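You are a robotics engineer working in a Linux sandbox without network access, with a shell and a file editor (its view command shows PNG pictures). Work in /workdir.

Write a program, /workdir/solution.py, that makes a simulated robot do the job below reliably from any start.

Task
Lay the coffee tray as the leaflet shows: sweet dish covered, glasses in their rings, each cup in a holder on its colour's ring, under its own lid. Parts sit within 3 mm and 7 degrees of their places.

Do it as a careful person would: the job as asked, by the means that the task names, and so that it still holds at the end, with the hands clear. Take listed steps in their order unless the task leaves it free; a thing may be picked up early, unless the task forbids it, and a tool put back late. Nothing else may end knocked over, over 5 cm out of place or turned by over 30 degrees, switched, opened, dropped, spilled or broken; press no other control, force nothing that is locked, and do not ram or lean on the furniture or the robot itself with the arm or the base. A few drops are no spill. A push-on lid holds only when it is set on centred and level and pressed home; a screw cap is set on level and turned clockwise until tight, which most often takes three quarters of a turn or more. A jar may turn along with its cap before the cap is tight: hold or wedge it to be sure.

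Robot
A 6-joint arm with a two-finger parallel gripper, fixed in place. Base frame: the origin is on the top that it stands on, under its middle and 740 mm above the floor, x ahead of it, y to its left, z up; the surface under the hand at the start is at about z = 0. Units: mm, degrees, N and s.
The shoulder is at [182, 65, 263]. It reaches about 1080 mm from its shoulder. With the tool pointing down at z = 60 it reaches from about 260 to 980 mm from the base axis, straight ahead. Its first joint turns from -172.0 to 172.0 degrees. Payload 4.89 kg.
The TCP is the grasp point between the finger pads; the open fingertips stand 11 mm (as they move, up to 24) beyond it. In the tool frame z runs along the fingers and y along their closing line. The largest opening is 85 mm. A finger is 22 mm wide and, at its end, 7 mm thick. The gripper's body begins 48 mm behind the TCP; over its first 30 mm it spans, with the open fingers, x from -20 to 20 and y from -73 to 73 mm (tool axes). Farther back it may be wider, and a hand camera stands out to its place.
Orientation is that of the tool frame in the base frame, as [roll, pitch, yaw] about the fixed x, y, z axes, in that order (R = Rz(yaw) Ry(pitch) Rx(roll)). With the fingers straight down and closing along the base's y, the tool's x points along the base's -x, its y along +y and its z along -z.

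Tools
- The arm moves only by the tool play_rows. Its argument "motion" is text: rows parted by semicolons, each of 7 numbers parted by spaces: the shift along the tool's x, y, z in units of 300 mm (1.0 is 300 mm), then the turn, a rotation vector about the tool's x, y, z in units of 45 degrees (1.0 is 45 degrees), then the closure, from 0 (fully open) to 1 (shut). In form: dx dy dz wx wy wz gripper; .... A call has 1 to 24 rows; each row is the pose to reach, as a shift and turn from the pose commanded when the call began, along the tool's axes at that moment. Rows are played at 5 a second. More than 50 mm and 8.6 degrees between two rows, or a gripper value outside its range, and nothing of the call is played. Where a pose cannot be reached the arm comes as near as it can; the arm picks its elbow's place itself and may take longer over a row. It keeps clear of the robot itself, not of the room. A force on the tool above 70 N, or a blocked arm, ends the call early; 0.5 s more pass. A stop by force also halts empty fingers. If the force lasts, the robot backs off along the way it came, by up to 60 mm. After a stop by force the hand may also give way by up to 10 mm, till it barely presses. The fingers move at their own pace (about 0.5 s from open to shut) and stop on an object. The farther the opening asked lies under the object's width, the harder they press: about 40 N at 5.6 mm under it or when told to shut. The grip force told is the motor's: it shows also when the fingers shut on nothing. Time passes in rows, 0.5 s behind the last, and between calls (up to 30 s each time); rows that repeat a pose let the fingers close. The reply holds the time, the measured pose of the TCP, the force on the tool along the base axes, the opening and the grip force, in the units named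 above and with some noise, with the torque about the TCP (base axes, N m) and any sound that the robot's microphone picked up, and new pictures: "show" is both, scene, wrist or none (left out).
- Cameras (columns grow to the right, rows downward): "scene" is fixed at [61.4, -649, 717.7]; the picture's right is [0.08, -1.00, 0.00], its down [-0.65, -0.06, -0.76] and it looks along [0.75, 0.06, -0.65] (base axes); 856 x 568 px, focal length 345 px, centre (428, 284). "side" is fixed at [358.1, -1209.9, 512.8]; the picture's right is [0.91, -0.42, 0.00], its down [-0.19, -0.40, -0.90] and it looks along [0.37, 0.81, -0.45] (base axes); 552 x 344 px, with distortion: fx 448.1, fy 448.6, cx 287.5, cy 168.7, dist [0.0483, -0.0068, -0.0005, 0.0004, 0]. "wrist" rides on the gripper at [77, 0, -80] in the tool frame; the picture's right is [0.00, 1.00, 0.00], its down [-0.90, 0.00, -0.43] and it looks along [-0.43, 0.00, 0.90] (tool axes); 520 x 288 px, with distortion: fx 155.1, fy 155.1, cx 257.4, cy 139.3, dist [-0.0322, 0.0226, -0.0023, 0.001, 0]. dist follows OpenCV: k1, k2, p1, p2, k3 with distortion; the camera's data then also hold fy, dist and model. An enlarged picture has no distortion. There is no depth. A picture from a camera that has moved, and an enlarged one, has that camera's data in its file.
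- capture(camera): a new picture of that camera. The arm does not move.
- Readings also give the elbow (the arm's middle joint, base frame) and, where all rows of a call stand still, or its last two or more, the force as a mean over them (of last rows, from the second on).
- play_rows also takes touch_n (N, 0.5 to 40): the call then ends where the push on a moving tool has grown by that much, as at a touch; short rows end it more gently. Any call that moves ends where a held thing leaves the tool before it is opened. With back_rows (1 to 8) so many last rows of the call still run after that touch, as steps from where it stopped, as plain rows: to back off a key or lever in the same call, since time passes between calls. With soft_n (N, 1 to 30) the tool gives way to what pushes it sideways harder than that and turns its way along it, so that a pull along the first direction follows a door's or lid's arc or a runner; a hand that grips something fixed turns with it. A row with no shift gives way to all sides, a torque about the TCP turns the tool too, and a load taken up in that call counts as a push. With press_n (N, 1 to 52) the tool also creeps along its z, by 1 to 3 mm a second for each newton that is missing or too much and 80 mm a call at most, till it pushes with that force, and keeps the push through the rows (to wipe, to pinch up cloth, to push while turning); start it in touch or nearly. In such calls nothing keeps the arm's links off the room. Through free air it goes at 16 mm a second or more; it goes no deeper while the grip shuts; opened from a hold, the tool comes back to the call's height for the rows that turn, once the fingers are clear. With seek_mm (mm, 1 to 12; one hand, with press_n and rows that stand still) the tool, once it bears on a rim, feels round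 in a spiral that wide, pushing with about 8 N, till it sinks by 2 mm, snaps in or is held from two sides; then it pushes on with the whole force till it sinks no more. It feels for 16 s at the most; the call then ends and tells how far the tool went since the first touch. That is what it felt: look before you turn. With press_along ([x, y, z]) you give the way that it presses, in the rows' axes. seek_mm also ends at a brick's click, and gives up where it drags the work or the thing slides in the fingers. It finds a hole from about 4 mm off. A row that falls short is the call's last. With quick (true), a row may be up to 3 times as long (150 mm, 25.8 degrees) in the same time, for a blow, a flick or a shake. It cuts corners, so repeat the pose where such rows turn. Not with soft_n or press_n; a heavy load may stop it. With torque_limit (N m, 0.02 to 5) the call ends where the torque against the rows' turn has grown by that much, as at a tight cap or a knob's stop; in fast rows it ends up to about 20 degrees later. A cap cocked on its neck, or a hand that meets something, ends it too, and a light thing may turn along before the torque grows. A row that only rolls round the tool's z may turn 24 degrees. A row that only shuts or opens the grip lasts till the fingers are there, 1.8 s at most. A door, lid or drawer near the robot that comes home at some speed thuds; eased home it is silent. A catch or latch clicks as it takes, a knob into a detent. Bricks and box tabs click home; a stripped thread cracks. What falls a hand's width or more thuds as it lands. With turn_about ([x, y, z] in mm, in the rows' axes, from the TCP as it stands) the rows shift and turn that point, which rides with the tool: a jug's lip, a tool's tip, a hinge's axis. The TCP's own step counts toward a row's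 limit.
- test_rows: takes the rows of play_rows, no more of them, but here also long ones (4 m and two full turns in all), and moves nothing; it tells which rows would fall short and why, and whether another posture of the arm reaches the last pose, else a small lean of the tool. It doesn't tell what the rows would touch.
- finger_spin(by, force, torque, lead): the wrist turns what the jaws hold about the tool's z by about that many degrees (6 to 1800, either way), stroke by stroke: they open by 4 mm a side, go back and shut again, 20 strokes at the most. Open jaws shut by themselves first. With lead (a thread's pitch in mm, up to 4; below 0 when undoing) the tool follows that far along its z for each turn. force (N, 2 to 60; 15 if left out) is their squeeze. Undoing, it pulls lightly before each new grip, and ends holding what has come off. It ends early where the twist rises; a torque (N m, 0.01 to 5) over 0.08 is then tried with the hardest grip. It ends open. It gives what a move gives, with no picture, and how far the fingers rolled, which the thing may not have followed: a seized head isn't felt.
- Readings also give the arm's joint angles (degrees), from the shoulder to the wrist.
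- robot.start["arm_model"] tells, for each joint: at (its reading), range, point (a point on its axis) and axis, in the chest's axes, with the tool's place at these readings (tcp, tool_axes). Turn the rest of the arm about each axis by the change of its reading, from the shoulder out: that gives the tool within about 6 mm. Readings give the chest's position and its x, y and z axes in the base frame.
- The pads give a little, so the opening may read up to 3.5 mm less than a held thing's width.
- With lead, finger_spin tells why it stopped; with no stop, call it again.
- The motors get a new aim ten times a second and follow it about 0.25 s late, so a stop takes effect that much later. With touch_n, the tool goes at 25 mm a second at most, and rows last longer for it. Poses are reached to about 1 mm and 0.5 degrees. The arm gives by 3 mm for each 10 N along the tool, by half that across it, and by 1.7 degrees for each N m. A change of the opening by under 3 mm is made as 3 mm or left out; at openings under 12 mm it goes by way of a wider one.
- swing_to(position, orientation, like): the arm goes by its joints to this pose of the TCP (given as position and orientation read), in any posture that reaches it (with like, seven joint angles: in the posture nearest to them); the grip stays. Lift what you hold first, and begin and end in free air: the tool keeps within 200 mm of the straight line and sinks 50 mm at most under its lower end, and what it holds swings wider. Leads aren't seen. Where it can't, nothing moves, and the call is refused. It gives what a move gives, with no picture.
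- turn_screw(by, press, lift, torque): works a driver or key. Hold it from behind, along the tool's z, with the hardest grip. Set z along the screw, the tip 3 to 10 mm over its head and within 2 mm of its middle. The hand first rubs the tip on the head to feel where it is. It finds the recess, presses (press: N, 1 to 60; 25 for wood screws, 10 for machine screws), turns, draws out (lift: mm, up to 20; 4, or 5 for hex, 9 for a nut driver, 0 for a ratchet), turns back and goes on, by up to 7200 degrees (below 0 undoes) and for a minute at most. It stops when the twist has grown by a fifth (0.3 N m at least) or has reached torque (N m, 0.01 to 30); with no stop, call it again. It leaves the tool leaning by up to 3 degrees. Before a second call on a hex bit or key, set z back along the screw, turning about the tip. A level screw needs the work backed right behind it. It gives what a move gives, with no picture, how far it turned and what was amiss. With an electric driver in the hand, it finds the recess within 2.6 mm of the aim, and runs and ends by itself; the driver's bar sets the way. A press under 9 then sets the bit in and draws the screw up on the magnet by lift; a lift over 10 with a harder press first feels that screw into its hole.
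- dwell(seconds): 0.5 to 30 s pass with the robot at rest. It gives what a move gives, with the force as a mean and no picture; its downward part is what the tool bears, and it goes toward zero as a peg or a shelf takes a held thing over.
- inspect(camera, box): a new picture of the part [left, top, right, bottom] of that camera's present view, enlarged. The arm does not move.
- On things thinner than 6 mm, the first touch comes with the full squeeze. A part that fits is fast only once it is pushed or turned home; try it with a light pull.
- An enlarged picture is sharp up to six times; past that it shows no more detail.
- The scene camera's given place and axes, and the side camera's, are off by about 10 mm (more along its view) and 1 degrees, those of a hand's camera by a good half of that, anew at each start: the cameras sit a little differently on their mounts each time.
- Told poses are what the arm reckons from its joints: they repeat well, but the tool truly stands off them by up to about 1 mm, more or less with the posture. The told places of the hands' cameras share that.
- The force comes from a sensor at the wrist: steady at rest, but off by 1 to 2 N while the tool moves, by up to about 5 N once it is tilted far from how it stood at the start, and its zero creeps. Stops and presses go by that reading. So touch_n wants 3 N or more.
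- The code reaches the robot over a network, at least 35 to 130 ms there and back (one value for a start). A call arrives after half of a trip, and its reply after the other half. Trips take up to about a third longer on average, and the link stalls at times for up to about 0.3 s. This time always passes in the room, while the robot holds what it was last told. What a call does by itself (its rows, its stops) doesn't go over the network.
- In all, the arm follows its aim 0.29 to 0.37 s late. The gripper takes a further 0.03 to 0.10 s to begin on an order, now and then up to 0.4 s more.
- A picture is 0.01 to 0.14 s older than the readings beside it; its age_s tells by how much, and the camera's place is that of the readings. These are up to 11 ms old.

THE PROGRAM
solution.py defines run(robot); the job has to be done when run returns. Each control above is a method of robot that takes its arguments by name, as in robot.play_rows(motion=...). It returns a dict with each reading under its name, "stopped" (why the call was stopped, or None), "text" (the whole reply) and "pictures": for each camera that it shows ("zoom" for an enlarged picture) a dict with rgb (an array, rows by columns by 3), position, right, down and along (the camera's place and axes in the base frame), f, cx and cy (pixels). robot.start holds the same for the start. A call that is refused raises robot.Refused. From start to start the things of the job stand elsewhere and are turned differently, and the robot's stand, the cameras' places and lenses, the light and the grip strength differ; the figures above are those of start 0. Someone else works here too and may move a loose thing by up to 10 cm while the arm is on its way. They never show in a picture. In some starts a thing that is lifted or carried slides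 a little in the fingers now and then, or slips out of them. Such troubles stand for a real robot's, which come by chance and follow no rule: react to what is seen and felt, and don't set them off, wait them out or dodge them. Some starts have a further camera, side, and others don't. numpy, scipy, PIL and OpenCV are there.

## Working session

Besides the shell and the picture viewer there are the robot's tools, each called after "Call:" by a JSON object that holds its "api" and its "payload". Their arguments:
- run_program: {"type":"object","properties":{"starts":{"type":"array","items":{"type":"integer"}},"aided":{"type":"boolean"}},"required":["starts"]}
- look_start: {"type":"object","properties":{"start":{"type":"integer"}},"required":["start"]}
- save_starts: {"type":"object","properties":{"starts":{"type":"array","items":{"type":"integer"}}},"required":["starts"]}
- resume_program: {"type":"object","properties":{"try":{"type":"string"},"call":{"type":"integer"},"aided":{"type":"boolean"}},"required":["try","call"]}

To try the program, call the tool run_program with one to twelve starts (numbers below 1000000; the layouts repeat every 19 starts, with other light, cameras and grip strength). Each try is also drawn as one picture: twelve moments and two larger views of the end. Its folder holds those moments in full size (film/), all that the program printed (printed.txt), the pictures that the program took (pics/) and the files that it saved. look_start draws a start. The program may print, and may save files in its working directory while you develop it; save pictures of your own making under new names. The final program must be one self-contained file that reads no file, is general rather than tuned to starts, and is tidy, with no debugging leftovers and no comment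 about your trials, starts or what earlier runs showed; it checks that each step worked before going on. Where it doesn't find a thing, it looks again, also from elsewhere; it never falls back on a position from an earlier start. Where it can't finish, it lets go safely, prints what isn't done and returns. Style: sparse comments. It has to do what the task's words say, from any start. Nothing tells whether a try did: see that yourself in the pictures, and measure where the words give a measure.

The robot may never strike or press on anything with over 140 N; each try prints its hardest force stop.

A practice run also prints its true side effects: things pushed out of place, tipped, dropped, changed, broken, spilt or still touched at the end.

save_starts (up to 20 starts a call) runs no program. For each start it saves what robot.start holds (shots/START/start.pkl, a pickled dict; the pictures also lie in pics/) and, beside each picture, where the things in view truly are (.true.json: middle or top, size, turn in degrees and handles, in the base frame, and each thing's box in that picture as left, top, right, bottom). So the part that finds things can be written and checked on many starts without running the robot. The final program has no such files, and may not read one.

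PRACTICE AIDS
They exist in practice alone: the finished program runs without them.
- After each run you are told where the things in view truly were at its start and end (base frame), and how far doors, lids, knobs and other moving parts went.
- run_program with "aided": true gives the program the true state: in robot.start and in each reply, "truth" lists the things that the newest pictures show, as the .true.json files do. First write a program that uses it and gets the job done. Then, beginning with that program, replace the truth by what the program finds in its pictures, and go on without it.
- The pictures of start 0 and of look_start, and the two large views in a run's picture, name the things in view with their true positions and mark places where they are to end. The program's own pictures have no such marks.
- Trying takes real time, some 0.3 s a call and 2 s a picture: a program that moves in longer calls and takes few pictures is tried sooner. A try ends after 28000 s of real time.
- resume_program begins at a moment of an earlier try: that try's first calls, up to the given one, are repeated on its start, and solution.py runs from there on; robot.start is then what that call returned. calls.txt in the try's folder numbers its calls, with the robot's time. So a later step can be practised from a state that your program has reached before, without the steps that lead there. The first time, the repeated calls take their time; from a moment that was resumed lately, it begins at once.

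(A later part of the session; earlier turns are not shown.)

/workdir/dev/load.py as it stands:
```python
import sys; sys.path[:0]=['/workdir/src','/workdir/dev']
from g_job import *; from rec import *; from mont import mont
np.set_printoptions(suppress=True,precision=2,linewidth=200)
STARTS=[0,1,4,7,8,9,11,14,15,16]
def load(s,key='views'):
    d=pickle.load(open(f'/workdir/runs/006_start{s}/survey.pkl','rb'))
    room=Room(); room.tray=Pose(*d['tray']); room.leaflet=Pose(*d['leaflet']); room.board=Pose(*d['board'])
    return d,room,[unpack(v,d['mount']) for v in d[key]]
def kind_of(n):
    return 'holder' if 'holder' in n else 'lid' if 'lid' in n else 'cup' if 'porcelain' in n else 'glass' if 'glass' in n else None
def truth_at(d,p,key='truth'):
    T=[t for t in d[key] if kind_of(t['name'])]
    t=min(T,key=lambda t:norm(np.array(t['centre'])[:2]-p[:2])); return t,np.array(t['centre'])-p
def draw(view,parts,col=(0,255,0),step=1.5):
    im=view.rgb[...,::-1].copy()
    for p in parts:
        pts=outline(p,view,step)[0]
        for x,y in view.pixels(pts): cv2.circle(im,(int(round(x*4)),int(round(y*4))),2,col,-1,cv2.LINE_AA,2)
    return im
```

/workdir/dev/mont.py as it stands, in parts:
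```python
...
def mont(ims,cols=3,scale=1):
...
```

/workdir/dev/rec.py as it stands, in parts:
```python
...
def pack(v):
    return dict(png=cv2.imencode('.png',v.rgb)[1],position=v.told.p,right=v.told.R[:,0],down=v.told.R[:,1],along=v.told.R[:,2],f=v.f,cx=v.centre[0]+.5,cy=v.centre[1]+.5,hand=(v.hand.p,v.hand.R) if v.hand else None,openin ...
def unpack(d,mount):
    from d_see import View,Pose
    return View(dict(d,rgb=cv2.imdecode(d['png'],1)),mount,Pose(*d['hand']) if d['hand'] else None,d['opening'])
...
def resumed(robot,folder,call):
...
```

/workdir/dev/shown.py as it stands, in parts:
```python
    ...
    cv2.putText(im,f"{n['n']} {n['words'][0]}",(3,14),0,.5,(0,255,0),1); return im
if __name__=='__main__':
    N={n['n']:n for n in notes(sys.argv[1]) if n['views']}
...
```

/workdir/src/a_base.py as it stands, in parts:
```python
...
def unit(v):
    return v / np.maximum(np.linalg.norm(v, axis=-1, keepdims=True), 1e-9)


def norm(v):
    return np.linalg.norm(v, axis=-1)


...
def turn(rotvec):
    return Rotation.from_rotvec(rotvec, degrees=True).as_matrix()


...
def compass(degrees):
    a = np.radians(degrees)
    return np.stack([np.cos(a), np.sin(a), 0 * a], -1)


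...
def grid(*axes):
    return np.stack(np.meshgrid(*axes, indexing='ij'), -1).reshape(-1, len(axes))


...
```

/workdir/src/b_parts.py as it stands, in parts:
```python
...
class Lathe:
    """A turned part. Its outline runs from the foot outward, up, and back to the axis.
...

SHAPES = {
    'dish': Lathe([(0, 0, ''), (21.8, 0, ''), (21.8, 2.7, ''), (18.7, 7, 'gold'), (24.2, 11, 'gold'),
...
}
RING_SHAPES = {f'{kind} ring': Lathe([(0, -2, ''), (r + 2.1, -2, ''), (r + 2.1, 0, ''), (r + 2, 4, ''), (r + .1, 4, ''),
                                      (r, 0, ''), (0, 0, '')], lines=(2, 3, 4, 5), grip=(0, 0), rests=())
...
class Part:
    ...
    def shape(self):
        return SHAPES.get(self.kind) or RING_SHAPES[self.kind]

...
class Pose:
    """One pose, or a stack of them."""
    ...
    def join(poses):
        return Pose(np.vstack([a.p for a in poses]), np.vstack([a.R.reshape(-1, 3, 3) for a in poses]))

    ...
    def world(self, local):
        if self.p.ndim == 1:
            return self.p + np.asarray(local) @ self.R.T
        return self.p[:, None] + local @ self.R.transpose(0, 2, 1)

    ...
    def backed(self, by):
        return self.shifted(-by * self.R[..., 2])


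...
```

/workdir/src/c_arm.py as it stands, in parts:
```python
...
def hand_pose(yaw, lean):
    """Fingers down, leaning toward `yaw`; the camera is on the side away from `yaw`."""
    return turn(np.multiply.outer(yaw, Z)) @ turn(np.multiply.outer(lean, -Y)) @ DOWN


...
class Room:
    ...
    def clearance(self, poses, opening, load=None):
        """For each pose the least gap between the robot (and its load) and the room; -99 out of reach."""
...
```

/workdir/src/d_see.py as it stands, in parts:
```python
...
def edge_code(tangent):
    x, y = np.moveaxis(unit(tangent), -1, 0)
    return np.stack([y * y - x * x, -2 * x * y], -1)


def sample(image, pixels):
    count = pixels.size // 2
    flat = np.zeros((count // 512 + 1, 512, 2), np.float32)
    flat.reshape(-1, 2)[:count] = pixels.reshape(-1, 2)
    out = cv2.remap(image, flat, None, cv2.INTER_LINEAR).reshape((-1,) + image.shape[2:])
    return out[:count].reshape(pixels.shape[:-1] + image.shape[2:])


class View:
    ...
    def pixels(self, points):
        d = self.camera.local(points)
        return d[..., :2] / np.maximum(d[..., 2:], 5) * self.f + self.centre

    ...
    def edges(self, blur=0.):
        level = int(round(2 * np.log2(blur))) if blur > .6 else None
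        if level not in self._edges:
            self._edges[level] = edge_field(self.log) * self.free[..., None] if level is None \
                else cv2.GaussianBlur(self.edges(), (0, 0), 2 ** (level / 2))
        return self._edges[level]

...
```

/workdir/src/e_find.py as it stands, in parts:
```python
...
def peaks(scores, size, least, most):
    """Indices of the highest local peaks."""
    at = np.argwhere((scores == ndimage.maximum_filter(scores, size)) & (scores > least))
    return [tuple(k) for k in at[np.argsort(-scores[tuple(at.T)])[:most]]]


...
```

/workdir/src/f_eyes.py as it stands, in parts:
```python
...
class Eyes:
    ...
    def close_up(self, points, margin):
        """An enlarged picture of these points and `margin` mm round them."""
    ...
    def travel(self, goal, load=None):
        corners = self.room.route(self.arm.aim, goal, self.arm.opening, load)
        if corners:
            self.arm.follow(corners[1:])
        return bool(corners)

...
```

View /tmp/m.png

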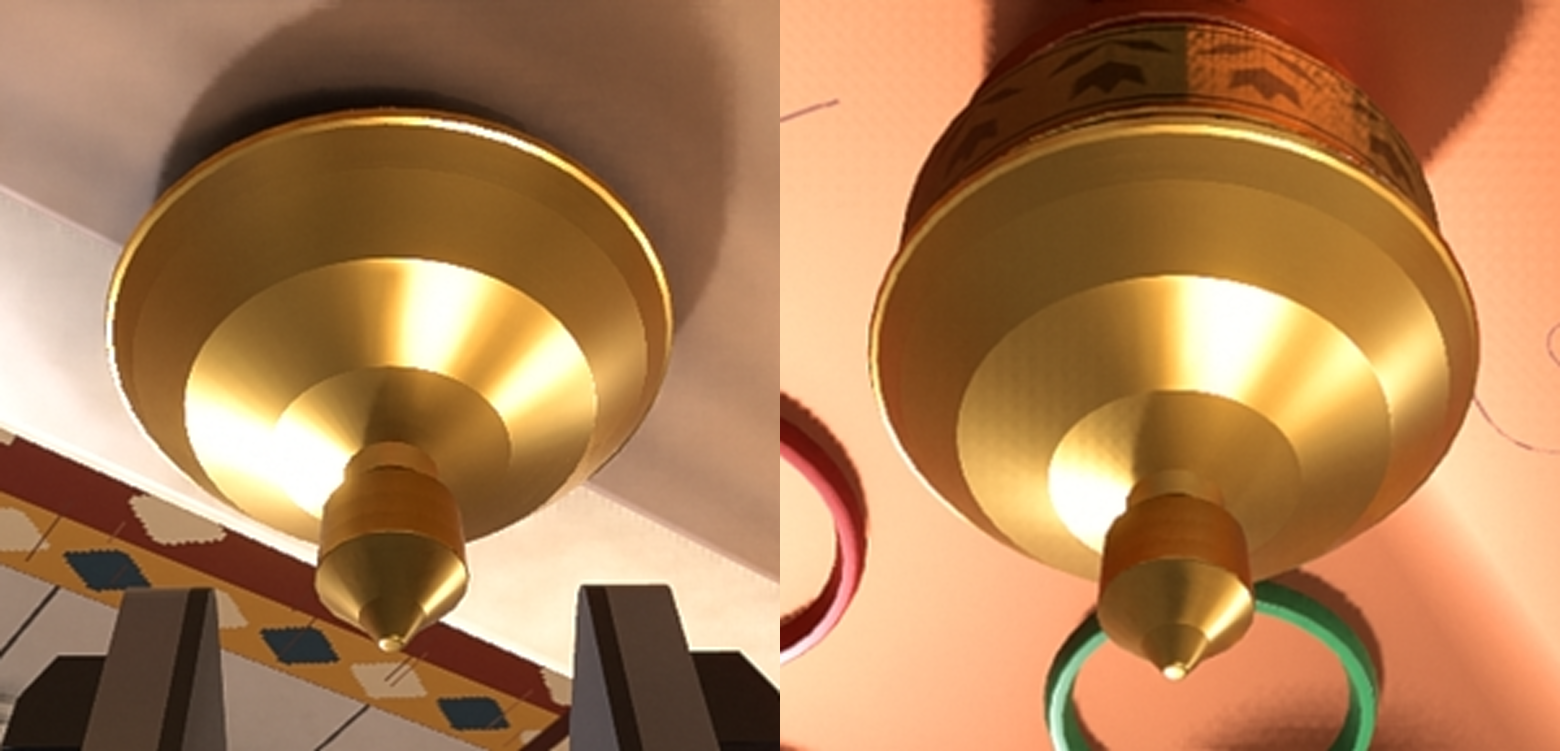

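```bash
cd /workdir; sed -n 68,74p runs/011_start0/calls.txt | cut -c1-100; cat > solution.py <<'E'
import sys; sys.path[:0]=['/workdir/src','/workdir/dev']
from g_job import *
from rec import *
def run(robot):
    robot,job=resumed(robot,'011_start0',71)
    arm,room=job.arm,job.room
    arm.opening=85
    out=[]
    for kind in ('dish','cover','lid','cup','holder','glass'):
        part=min((p for p in room.parts if p.kind==kind),key=lambda p:abs(norm(p.foot)-700))
        views=[]
        for lean,back in ((0,50),(25,45),(-25,75)):
            for yaw in range(0,360,60):
                R=hand_pose(float(yaw+lean),float(lean))
                pose=Pose(part.at(part.shape.grip_z),R).backed(back)
                if room.clearance(Pose.join([pose]),85)[0]>6 and job.eyes.travel(pose):
                    views.append(pack(job.eyes.close_up(part.hull,8)))
        print(kind,len(views))
        out.append((part,views))
    pickle.dump((out,job.eyes.mount),open('shapes.pkl','wb'))
E
```

```text
68 70.8 s inspect
69 70.9 s inspect
70 71.0 s inspect
71 91.7 s play_rows
72 91.8 s inspect
73 94.0 s play_rows
74 95.4 s play_rows
```

Call:
{"api": "resume_program", "payload": {"try": "011_start0", "call": 71}}

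```text
start 0: the program ran to its end; ended at 428 s after 175 calls; force stops 0; side effects: none; picture: runs/012_start0/film.png
truly, at the start (base frame, mm): coffee tray middle [689.0, -350.0, 19.0], turned 45.0 degrees; cup holder middle [467.0, -436.0, 35.0], turned 45.0 degrees; blue porcelain cup middle [844.0, -408.0, 36.0], turned 137.0 degrees; blue cup lid middle [363.0, -571.0, 34.0], turned -123.0 degrees; small water glass middle [552.0, -733.0, 45.0], turned 156.0 degrees; cup holder middle [939.0, -216.0, 35.0], turned -86.0 degrees; red porcelain cup middle [491.0, -544.0, 36.0], turned -166.0 degrees; red cup lid middle [1046.0, -166.0, 34.0], turned -26.0 degrees; small water glass middle [370.0, -476.0, 45.0], turned -161.0 degrees; cup holder middle [684.0, -586.0, 35.0], turned -103.0 degrees; green porcelain cup middle [943.0, -61.0, 36.0], turned 81.0 degrees; green cup lid middle [601.0, -668.0, 34.0], turned -139.0 degrees; small water glass middle [775.0, -127.0, 45.0], turned 45.0 degrees; cup holder middle [839.0, -191.0, 35.0], turned 45.0 degrees; yellow porcelain cup middle [457.0, -694.0, 36.0], turned 4.0 degrees; yellow cup lid middle [803.0, -45.0, 34.0], turned -78.0 degrees
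truly, at the end (base frame, mm): coffee tray middle [689.0, -350.0, 19.0], turned 45.0 degrees; cup holder middle [467.0, -436.0, 35.0], turned 45.0 degrees; blue porcelain cup middle [844.0, -408.0, 36.0], turned 137.0 degrees; blue cup lid middle [363.0, -571.0, 34.0], turned -123.0 degrees; small water glass middle [552.0, -733.0, 45.0], turned 156.0 degrees; cup holder middle [939.0, -216.0, 35.0], turned -86.0 degrees; red porcelain cup middle [491.0, -544.0, 36.0], turned -166.0 degrees; red cup lid middle [1046.0, -166.0, 34.0], turned -26.0 degrees; small water glass middle [370.0, -476.0, 45.0], turned -161.0 degrees; cup holder middle [684.0, -586.0, 35.0], turned -103.0 degrees; green porcelain cup middle [943.0, -61.0, 36.0], turned 81.0 degrees; green cup lid middle [601.0, -668.0, 34.0], turned -139.0 degrees; small water glass middle [775.0, -127.0, 45.0], turned 45.0 degrees; cup holder middle [839.0, -191.0, 35.0], turned 45.0 degrees; yellow porcelain cup middle [457.0, -694.0, 36.0], turned 4.0 degrees; yellow cup lid middle [803.0, -45.0, 34.0], turned -78.0 degrees
dish 16
cover 3
lid 16
cup 17
holder 13
glass 14
```

```bash
cd /workdir; cat > dev/hough.py <<'E'
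import sys; sys.path[:0]=['/workdir/dev']
from load import *
from scipy.optimize import minimize
out,mount=pickle.load(open('/workdir/runs/012_start0/shapes.pkl','rb'))
data=[(p,[unpack(v,mount) for v in vs]) for p,vs in out]
A=compass(np.arange(0,360,6.))
def support(v,foot,rz,blur=0,free=None,half=False):
    pts=foot+rz[:,None,:1]*A+rz[:,None,1:]*Z
    px=v.pixels(pts); code=edge_code(v.pixels(pts+.1*np.cross(Z,A))-px)
    s=dot(sample(v.E[blur],px),code)
    return s
for p,vs in data:
    for v in vs: v.E={0:v.edges(),1:v.edges(1.5)}
def hough(p,vs,foot,step=.2):
    rs=np.arange(0.6,33,step); zs=np.arange(-2,p.shape.height+4,step)
    rz=grid(rs,zs)
    return rs,zs,sum(support(v,foot,rz).mean(1) for v in vs).reshape(len(rs),len(zs))/len(vs)
def cost(q,R):
    t=0
    for k,(p,vs) in enumerate(data):
        for v in vs:
            v.camera=Pose(v.told.world(q[:3]),v.told.R@turn(q[3:6])); v.eye=v.camera.p
            t+=np.maximum(support(v,p.foot+np.r_[q[6+2*k:8+2*k],0],R[k],1).mean(1),0).sum()
    return -t
if __name__=='__main__':
    q=np.r_[mount,np.zeros(12)]
    for it in range(3):
        R=[]
        for k,(p,vs) in enumerate(data):
            rs,zs,H=hough(p,vs,p.foot+np.r_[q[6+2*k:8+2*k],0],.3)
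            R.append(np.array([(rs[i],zs[j]) for i,j in peaks(H,5,.15,7)]))
        r=minimize(cost,q,args=(R,),method='Powell',options=dict(maxiter=3,xtol=.02,direc=np.diag([.5]*3+[.2]*3+[.4]*12))); q=r.x; cost(q,R); print(r.fun,q)
    print('mount was',mount)
    ims=[]
    for k,(p,vs) in enumerate(data):
        foot=p.foot+np.r_[q[6+2*k:8+2*k],0]
        rs,zs,H=hough(p,vs,foot,.15)
        print(p.name,foot,[(round(rs[i],1),round(zs[j],1),round(float(H[i,j]),2)) for i,j in peaks(H,5,.12,16)])
        im=cv2.resize(cv2.applyColorMap(np.clip(H.T*400,0,255).astype(np.uint8),cv2.COLORMAP_INFERNO),None,fx=2,fy=2)
        cv2.polylines(im,[np.round((p.shape.rz-[.6,-2])/.075).astype(np.int32)],False,(0,255,0),1)
        ims.append(im[::-1])
    cv2.imwrite('/tmp/m.png',mont(ims,6)); pickle.dump(q,open('/tmp/q.pkl','wb'))
E
time python dev/hough.py | sed 's/np.float64//g'
```

```text
-276.46631472320576 [-0.35 -3.29  3.52  0.42 -0.21  0.47  0.11 -0.23  0.31 -0.23  0.31  0.04  0.32 -0.11  0.37 -0.22  0.06  0.31]
-284.1978200372244 [-0.35 -3.21  3.27  0.42 -0.21  0.52  0.1  -0.24  1.   -0.52  0.23  0.03  0.33 -0.13  0.41 -0.27  0.08  0.24]
-293.35332596954805 [-0.35 -3.18  3.28  0.42 -0.21  0.52  0.1  -0.24  1.15 -0.51  0.25  0.03  0.3  -0.13  0.4  -0.27  0.05  0.23]
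mount was [-0.42 -3.47  3.44  0.4  -0.2   0.39]
dish [ 594.77 -562.55   12.  ] [((26.1), (35.6), 0.81), ((28.8), (35.2), 0.78), ((26.7), (30.8), 0.51), ((26.7), (31.7), 0.51), ((29.0), (19.1), 0.48), ((21.2), (24.4), 0.48), ((29.1), (17.5), 0.48), ((29.1), (18.4), 0.47), ((26.1), (17.6), 0.46), ((26.6), (16.9), 0.46), ((22.8), (11.5), 0.46), ((20.4), (25.7), 0.45), ((22.7), (12.2), 0.45), ((23.6), (6.4), 0.43), ((23.4), (8.2), 0.43), ((24.0), (3.5), 0.42)]
cover [ 948.99 -342.64   12.  ] [((29.9), (7.0), 0.69), ((29.7), (7.9), 0.68), ((29.1), (8.3), 0.65), ((20.6), (17.6), 0.56), ((0.9), (45.5), 0.55), ((6.9), (38.8), 0.54), ((30.3), (4.3), 0.53), ((29.7), (3.2), 0.52), ((30.5), (3.1), 0.51), ((30.0), (1.4), 0.49), ((27.5), (3.5), 0.46), ((30.3), (-0.7), 0.46), ((30.9), (-0.5), 0.45), ((26.6), (11.6), 0.44), ((27.5), (5.2), 0.41), ((27.8), (1.9), 0.4)]
blue lid [ 363.56 -570.38   12.  ] [((26.7), (8.3), 0.78), ((6.9), (38.6), 0.73), ((6.9), (31.7), 0.5), ((18.9), (17.8), 0.49), ((6.9), (34.0), 0.42), ((24.3), (11.8), 0.4), ((1.0), (45.7), 0.35), ((25.8), (15.2), 0.32), ((20.7), (0.7), 0.24), ((20.9), (-0.4), 0.24), ((3.9), (24.7), 0.23), ((2.6), (23.6), 0.23), ((24.8), (23.5), 0.23), ((3.2), (32.3), 0.21), ((7.8), (16.4), 0.2), ((7.2), (27.7), 0.2)]
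red cup [ 492.29 -543.43   12.  ] [((22.7), (47.5), 0.82), ((24.0), (48.5), 0.79), ((24.9), (47.9), 0.78), ((24.2), (46.4), 0.74), ((24.9), (42.2), 0.46), ((24.2), (37.4), 0.44), ((19.2), (13.7), 0.38), ((18.9), (16.7), 0.37), ((21.8), (44.5), 0.36), ((19.5), (11.5), 0.36), ((19.1), (15.2), 0.35), ((20.7), (15.1), 0.32), ((26.9), (32.2), 0.32), ((26.7), (22.4), 0.32), ((25.1), (30.7), 0.32), ((25.8), (29.2), 0.32)]
holder [ 467.54 -435.28   12.  ] [((24.5), (44.8), 0.8), ((27.5), (44.3), 0.76), ((26.6), (45.2), 0.72), ((26.9), (43.3), 0.68), ((25.8), (44.8), 0.64), ((27.0), (41.6), 0.6), ((27.3), (40.7), 0.58), ((15.3), (14.0), 0.55), ((15.3), (13.4), 0.54), ((22.7), (29.6), 0.52), ((25.1), (41.8), 0.49), ((15.8), (10.3), 0.48), ((25.4), (38.9), 0.47), ((25.2), (39.8), 0.46), ((26.4), (32.0), 0.36), ((23.4), (23.9), 0.35)]
glass [ 775.6  -126.85   12.  ] [((18.2), (65.8), 0.79), ((20.1), (65.9), 0.78), ((19.1), (66.8), 0.74), ((19.4), (64.1), 0.72), ((19.2), (51.5), 0.65), ((19.7), (52.6), 0.65), ((20.3), (51.7), 0.64), ((14.7), (9.1), 0.53), ((21.2), (57.2), 0.44), ((20.9), (53.8), 0.44), ((21.5), (55.1), 0.42), ((21.6), (49.6), 0.4), ((16.7), (-0.2), 0.38), ((20.1), (58.7), 0.38), ((15.4), (-2.0), 0.36), ((21.9), (47.6), 0.36)]
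real	1m32.815s
user	1m22.917s
sys	0m11.870s
```

View /tmp/m.png

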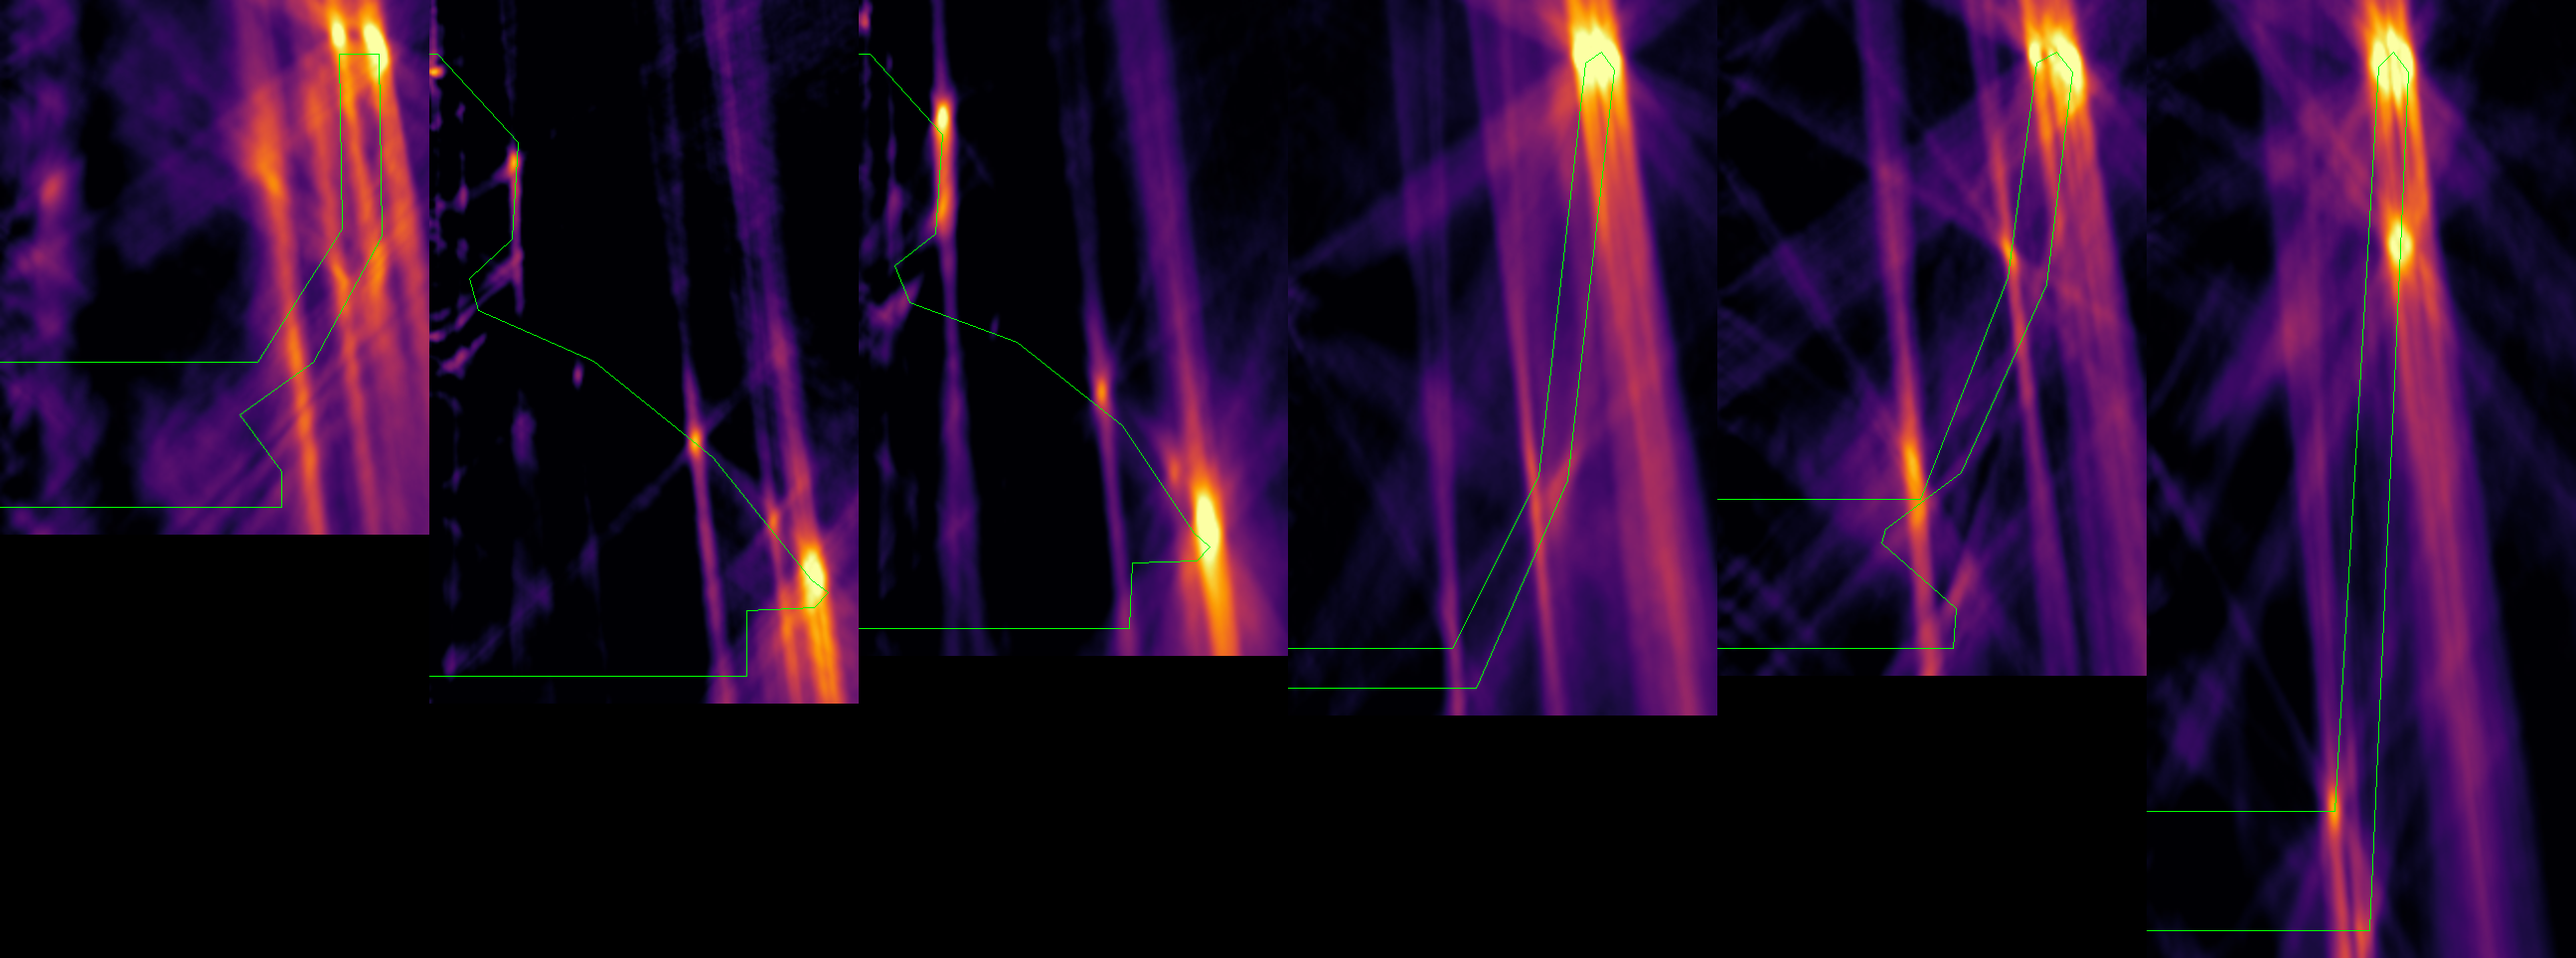

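```bash
cd /workdir; python - <<'E'
s=open('src/b_parts.py').read()
a=s.index("SHAPES = {"); b=s.index("RING_SHAPES = {")
s=s[:a]+'''KNOB = [(3.4, 28.3, ''), (6.9, 31.3, ''), (6.9, 38.3, ''), (2.8, 42.7, ''), (1, 45.3, ''), (0, 45.5, '')]
SHAPES = {
    'dish': Lathe([(0, 0, ''), (21.8, 0, ''), (21.8, 2.7, ''), (18.7, 7, 'gold'), (24.2, 11, 'gold'),
                   (29.1, 18.5, 'gold'), (28.9, 35, 'gold'), (26.1, 35, 'gold'), (26.4, 18, 'gold'),
                   (22.7, 11.6, ''), (0, 11.6, 'white')], lines=(2, 6, 7), grip=(29, 9), rests=()),
    'cover': Lathe([(0, 0, ''), (24.5, 0, ''), (24.5, 5.9, ''), (29.3, 6, ''), (30.1, 7.2, ''), (29.2, 8.2, ''),
                    (26.6, 11.4, 'gold'), (20.6, 17.3, 'gold'), (11.8, 22.5, 'gold'), (3.9, 24.4, 'gold'), *KNOB],
                   lines=(4, 5, 7, 8, 12), grip=(35, 6.5), rests=(23, 122)),
    'glass': Lathe([(0, 0, ''), (17.4, 0, ''), (20.2, 65.3, 'glass'), (19.1, 66.4, ''), (18.2, 65.4, ''),
                    (14.7, 9, 'glass'), (0, 9, 'glass')],
                   lines=(2, 4), grip=(61, 15), rests=(87.5,), beads=[(20, 51.4)], clear=True),
    'holder': Lathe([(0, 0, ''), (18.4, 0, ''), (18.6, 3, ''), (13, 8, 'steel'), (13.3, 9, ''), (19, 13.3, ''),
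                     (25.4, 27.5, ''), (27.5, 43.9, ''), (26.3, 45, ''), (24.5, 44.6, ''), (22.7, 29.3, 'steel'),
                     (15.3, 13.3, 'steel'), (0, 13.3, 'steel')],
                    lines=(2, 7, 9, 11), grip=(42, 13), rests=(77,)),
    'cup': Lathe([(0, 0, ''), (14.8, 0, ''), (21.7, 15.7, 'paint'), (25, 47.2, 'paint'), (24, 48.1, ''),
                  (22.8, 47.3, ''), (19.2, 15.3, 'white'), (13, 3, 'white'), (0, 3, 'white')],
                 lines=(3, 5), grip=(46, 9), rests=(83.5, 66)),
    'lid': Lathe([(0, 0, ''), (21, 0, ''), (21.2, 5.9, ''), (26.2, 6, ''), (27, 7.4, ''), (26.2, 8.4, ''),
                  (24.3, 11.4, 'paint'), (18.9, 17.4, 'paint'), (10.9, 22.5, 'paint'), (3.9, 24.4, 'paint'), *KNOB],
                 lines=(4, 5, 12), grip=(35, 6.5), rests=(25, 124)),
}
'''+s[b:]
open('src/b_parts.py','w').write(s)
E
cat > dev/tshape.py <<'E'
import sys; sys.path[:0]=['/workdir/dev']
from load import *
out,mount=pickle.load(open('/workdir/runs/012_start0/shapes.pkl','rb')); q=pickle.load(open('/tmp/q.pkl','rb'))
ims=[]
for k,(p,vs) in enumerate(out):
    p=replace(p,foot=p.foot+np.r_[q[6+2*k:8+2*k],0]); E=[]
    for j,d in enumerate(vs):
        v=unpack(d,mount)
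        a=fit(replace(p,foot=p.foot+[1,-1,0]),[v],(2,2,0,0,0,0)); b=fit(a,[v],(1,1,1.5,3,3,0))
        u=unit((p.foot-v.eye)*[1,1,0]); w=np.cross(Z,u)
        E.append([(a.foot-p.foot)@u,(a.foot-p.foot)@w,a.match,(b.middle-p.middle)@u,(b.middle-p.middle)[2],b.tilt,b.match])
        if j in(0,len(vs)//2): ims.append(draw(v,[p],(255,0,255),2)[:,110:410])
    print(p.name,np.mean(E,0),np.std(E,0))
cv2.imwrite('/tmp/m.png',mont(ims,6))
E
python dev/tshape.py
```

```text
Traceback (most recent call last):
  File "/workdir/dev/tshape.py", line 2, in <module>
    from load import *
  File "/workdir/dev/load.py", line 2, in <module>
    from g_job import *; from rec import *; from mont import mont
    ^^^^^^^^^^^^^^^^^^^
  File "/workdir/src/g_job.py", line 1, in <module>
    from f_eyes import *  # DEV
    ^^^^^^^^^^^^^^^^^^^^
  File "/workdir/src/f_eyes.py", line 1, in <module>
    from e_plan import *  # DEV
    ^^^^^^^^^^^^^^^^^^^^
  File "/workdir/src/e_plan.py", line 1, in <module>
    from e_find import *  # DEV
    ^^^^^^^^^^^^^^^^^^^^
  File "/workdir/src/e_find.py", line 1, in <module>
    from d_see import *  # DEV
    ^^^^^^^^^^^^^^^^^^^
  File "/workdir/src/d_see.py", line 1, in <module>
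    from c_arm import *  # DEV
    ^^^^^^^^^^^^^^^^^^^
  File "/workdir/src/c_arm.py", line 1, in <module>
    from b_parts import *  # DEV
    ^^^^^^^^^^^^^^^^^^^^^
  File "/workdir/src/b_parts.py", line 103, in <module>
    'dish': Lathe([(0, 0, ''), (21.8, 0, ''), (21.8, 2.7, ''), (18.7, 7, 'gold'), (24.2, 11, 'gold'),
            ~~~~~^^^^^^^^^^^^^^^^^^^^^^^^^^^^^^^^^^^^^^^^^^^^^^^^^^^^^^^^^^^^^^^^^^^^^^^^^^^^^^^^^^^^
  File "/workdir/src/b_parts.py", line 24, in __init__
    self.width = 2 * self.outer[abs(self.outer[:, 1] - self.grip_z) < 6, 0].max()
                     ~~~~~~~~~~~~~~~~~~~~~~~~~~~~~~~~~~~~~~~~~~~~~~~~~~~~~~~~~~^^
ValueError: zero-size array to reduction operation maximum which has no identity
```

View /tmp/m.png

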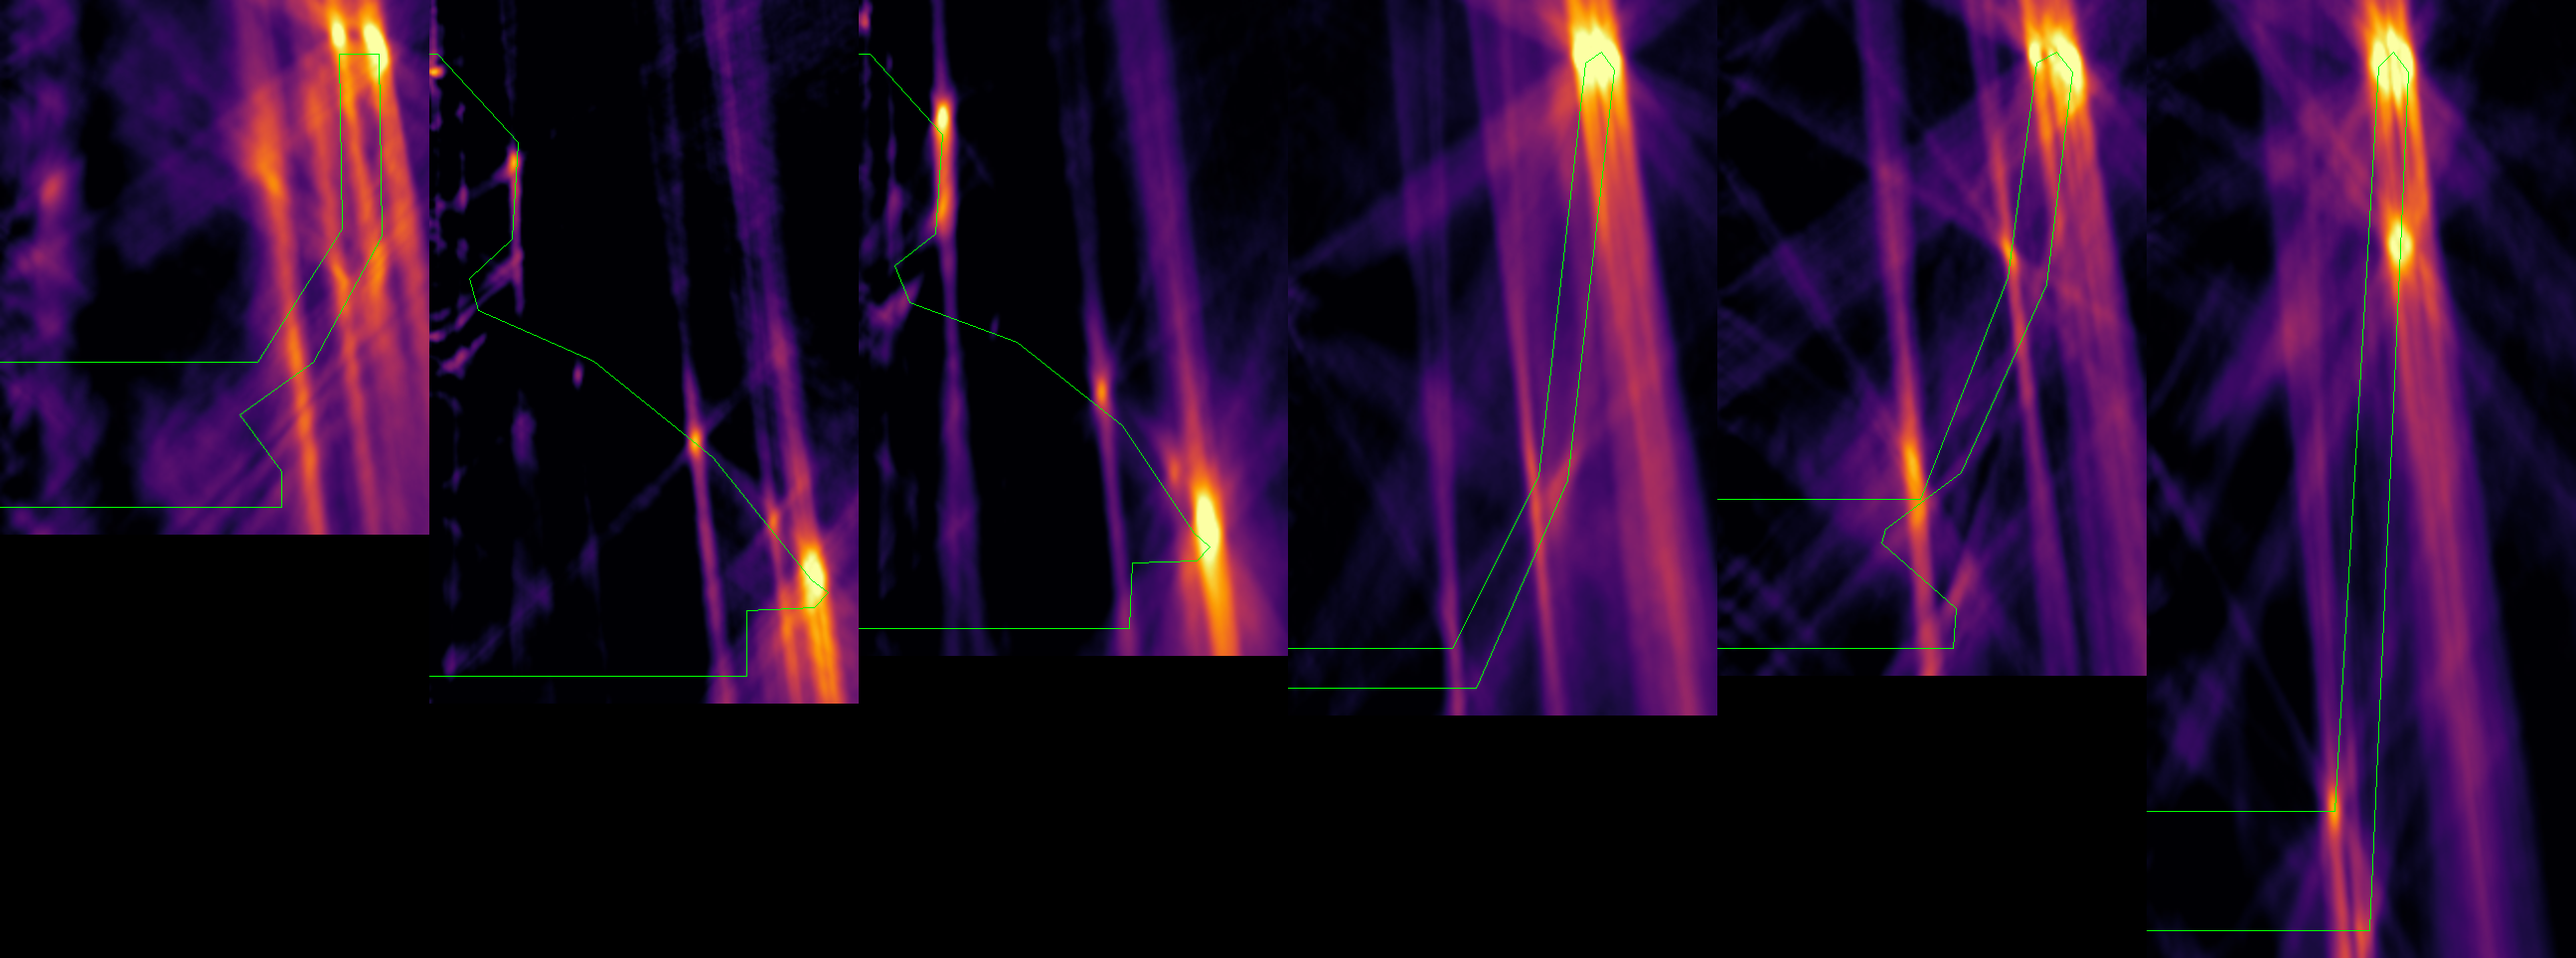

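```bash
cd /workdir; grep -n "shape.width\|\.width" src/*.py | grep -v "arm.width\|hold.width\|self.width)" ; sed -i '/self.width = 2 \* self.outer/d' src/b_parts.py; python dev/tshape.py
```

```text
src/b_parts.py:24:        self.width = 2 * self.outer[abs(self.outer[:, 1] - self.grip_z) < 6, 0].max()
src/c_arm.py:217:        self.opening = self.width
dish [ 0.12 -0.07  0.67  0.45 -0.22  0.62  0.67] [0.46 0.14 0.06 0.97 0.36 0.39 0.05]
cover [-0.17 -0.03  0.58  0.03 -0.42  0.38  0.58] [0.22 0.09 0.03 0.29 0.12 0.2  0.02]
blue lid [-0.33 -0.06  0.65 -0.73  0.79  0.39  0.67] [0.31 0.15 0.03 0.25 0.38 0.34 0.03]
red cup [-0.01 -0.02  0.68  0.22 -0.34  0.48  0.69] [0.38 0.16 0.02 0.5  0.28 0.34 0.02]
holder [-0.14 -0.03  0.67  0.3  -0.53  0.48  0.68] [0.25 0.08 0.04 0.49 0.18 0.18 0.04]
glass [-0.1  -0.09  0.64  0.44 -1.05  0.74  0.63] [0.25 0.16 0.04 0.44 0.67 0.68 0.04]
```

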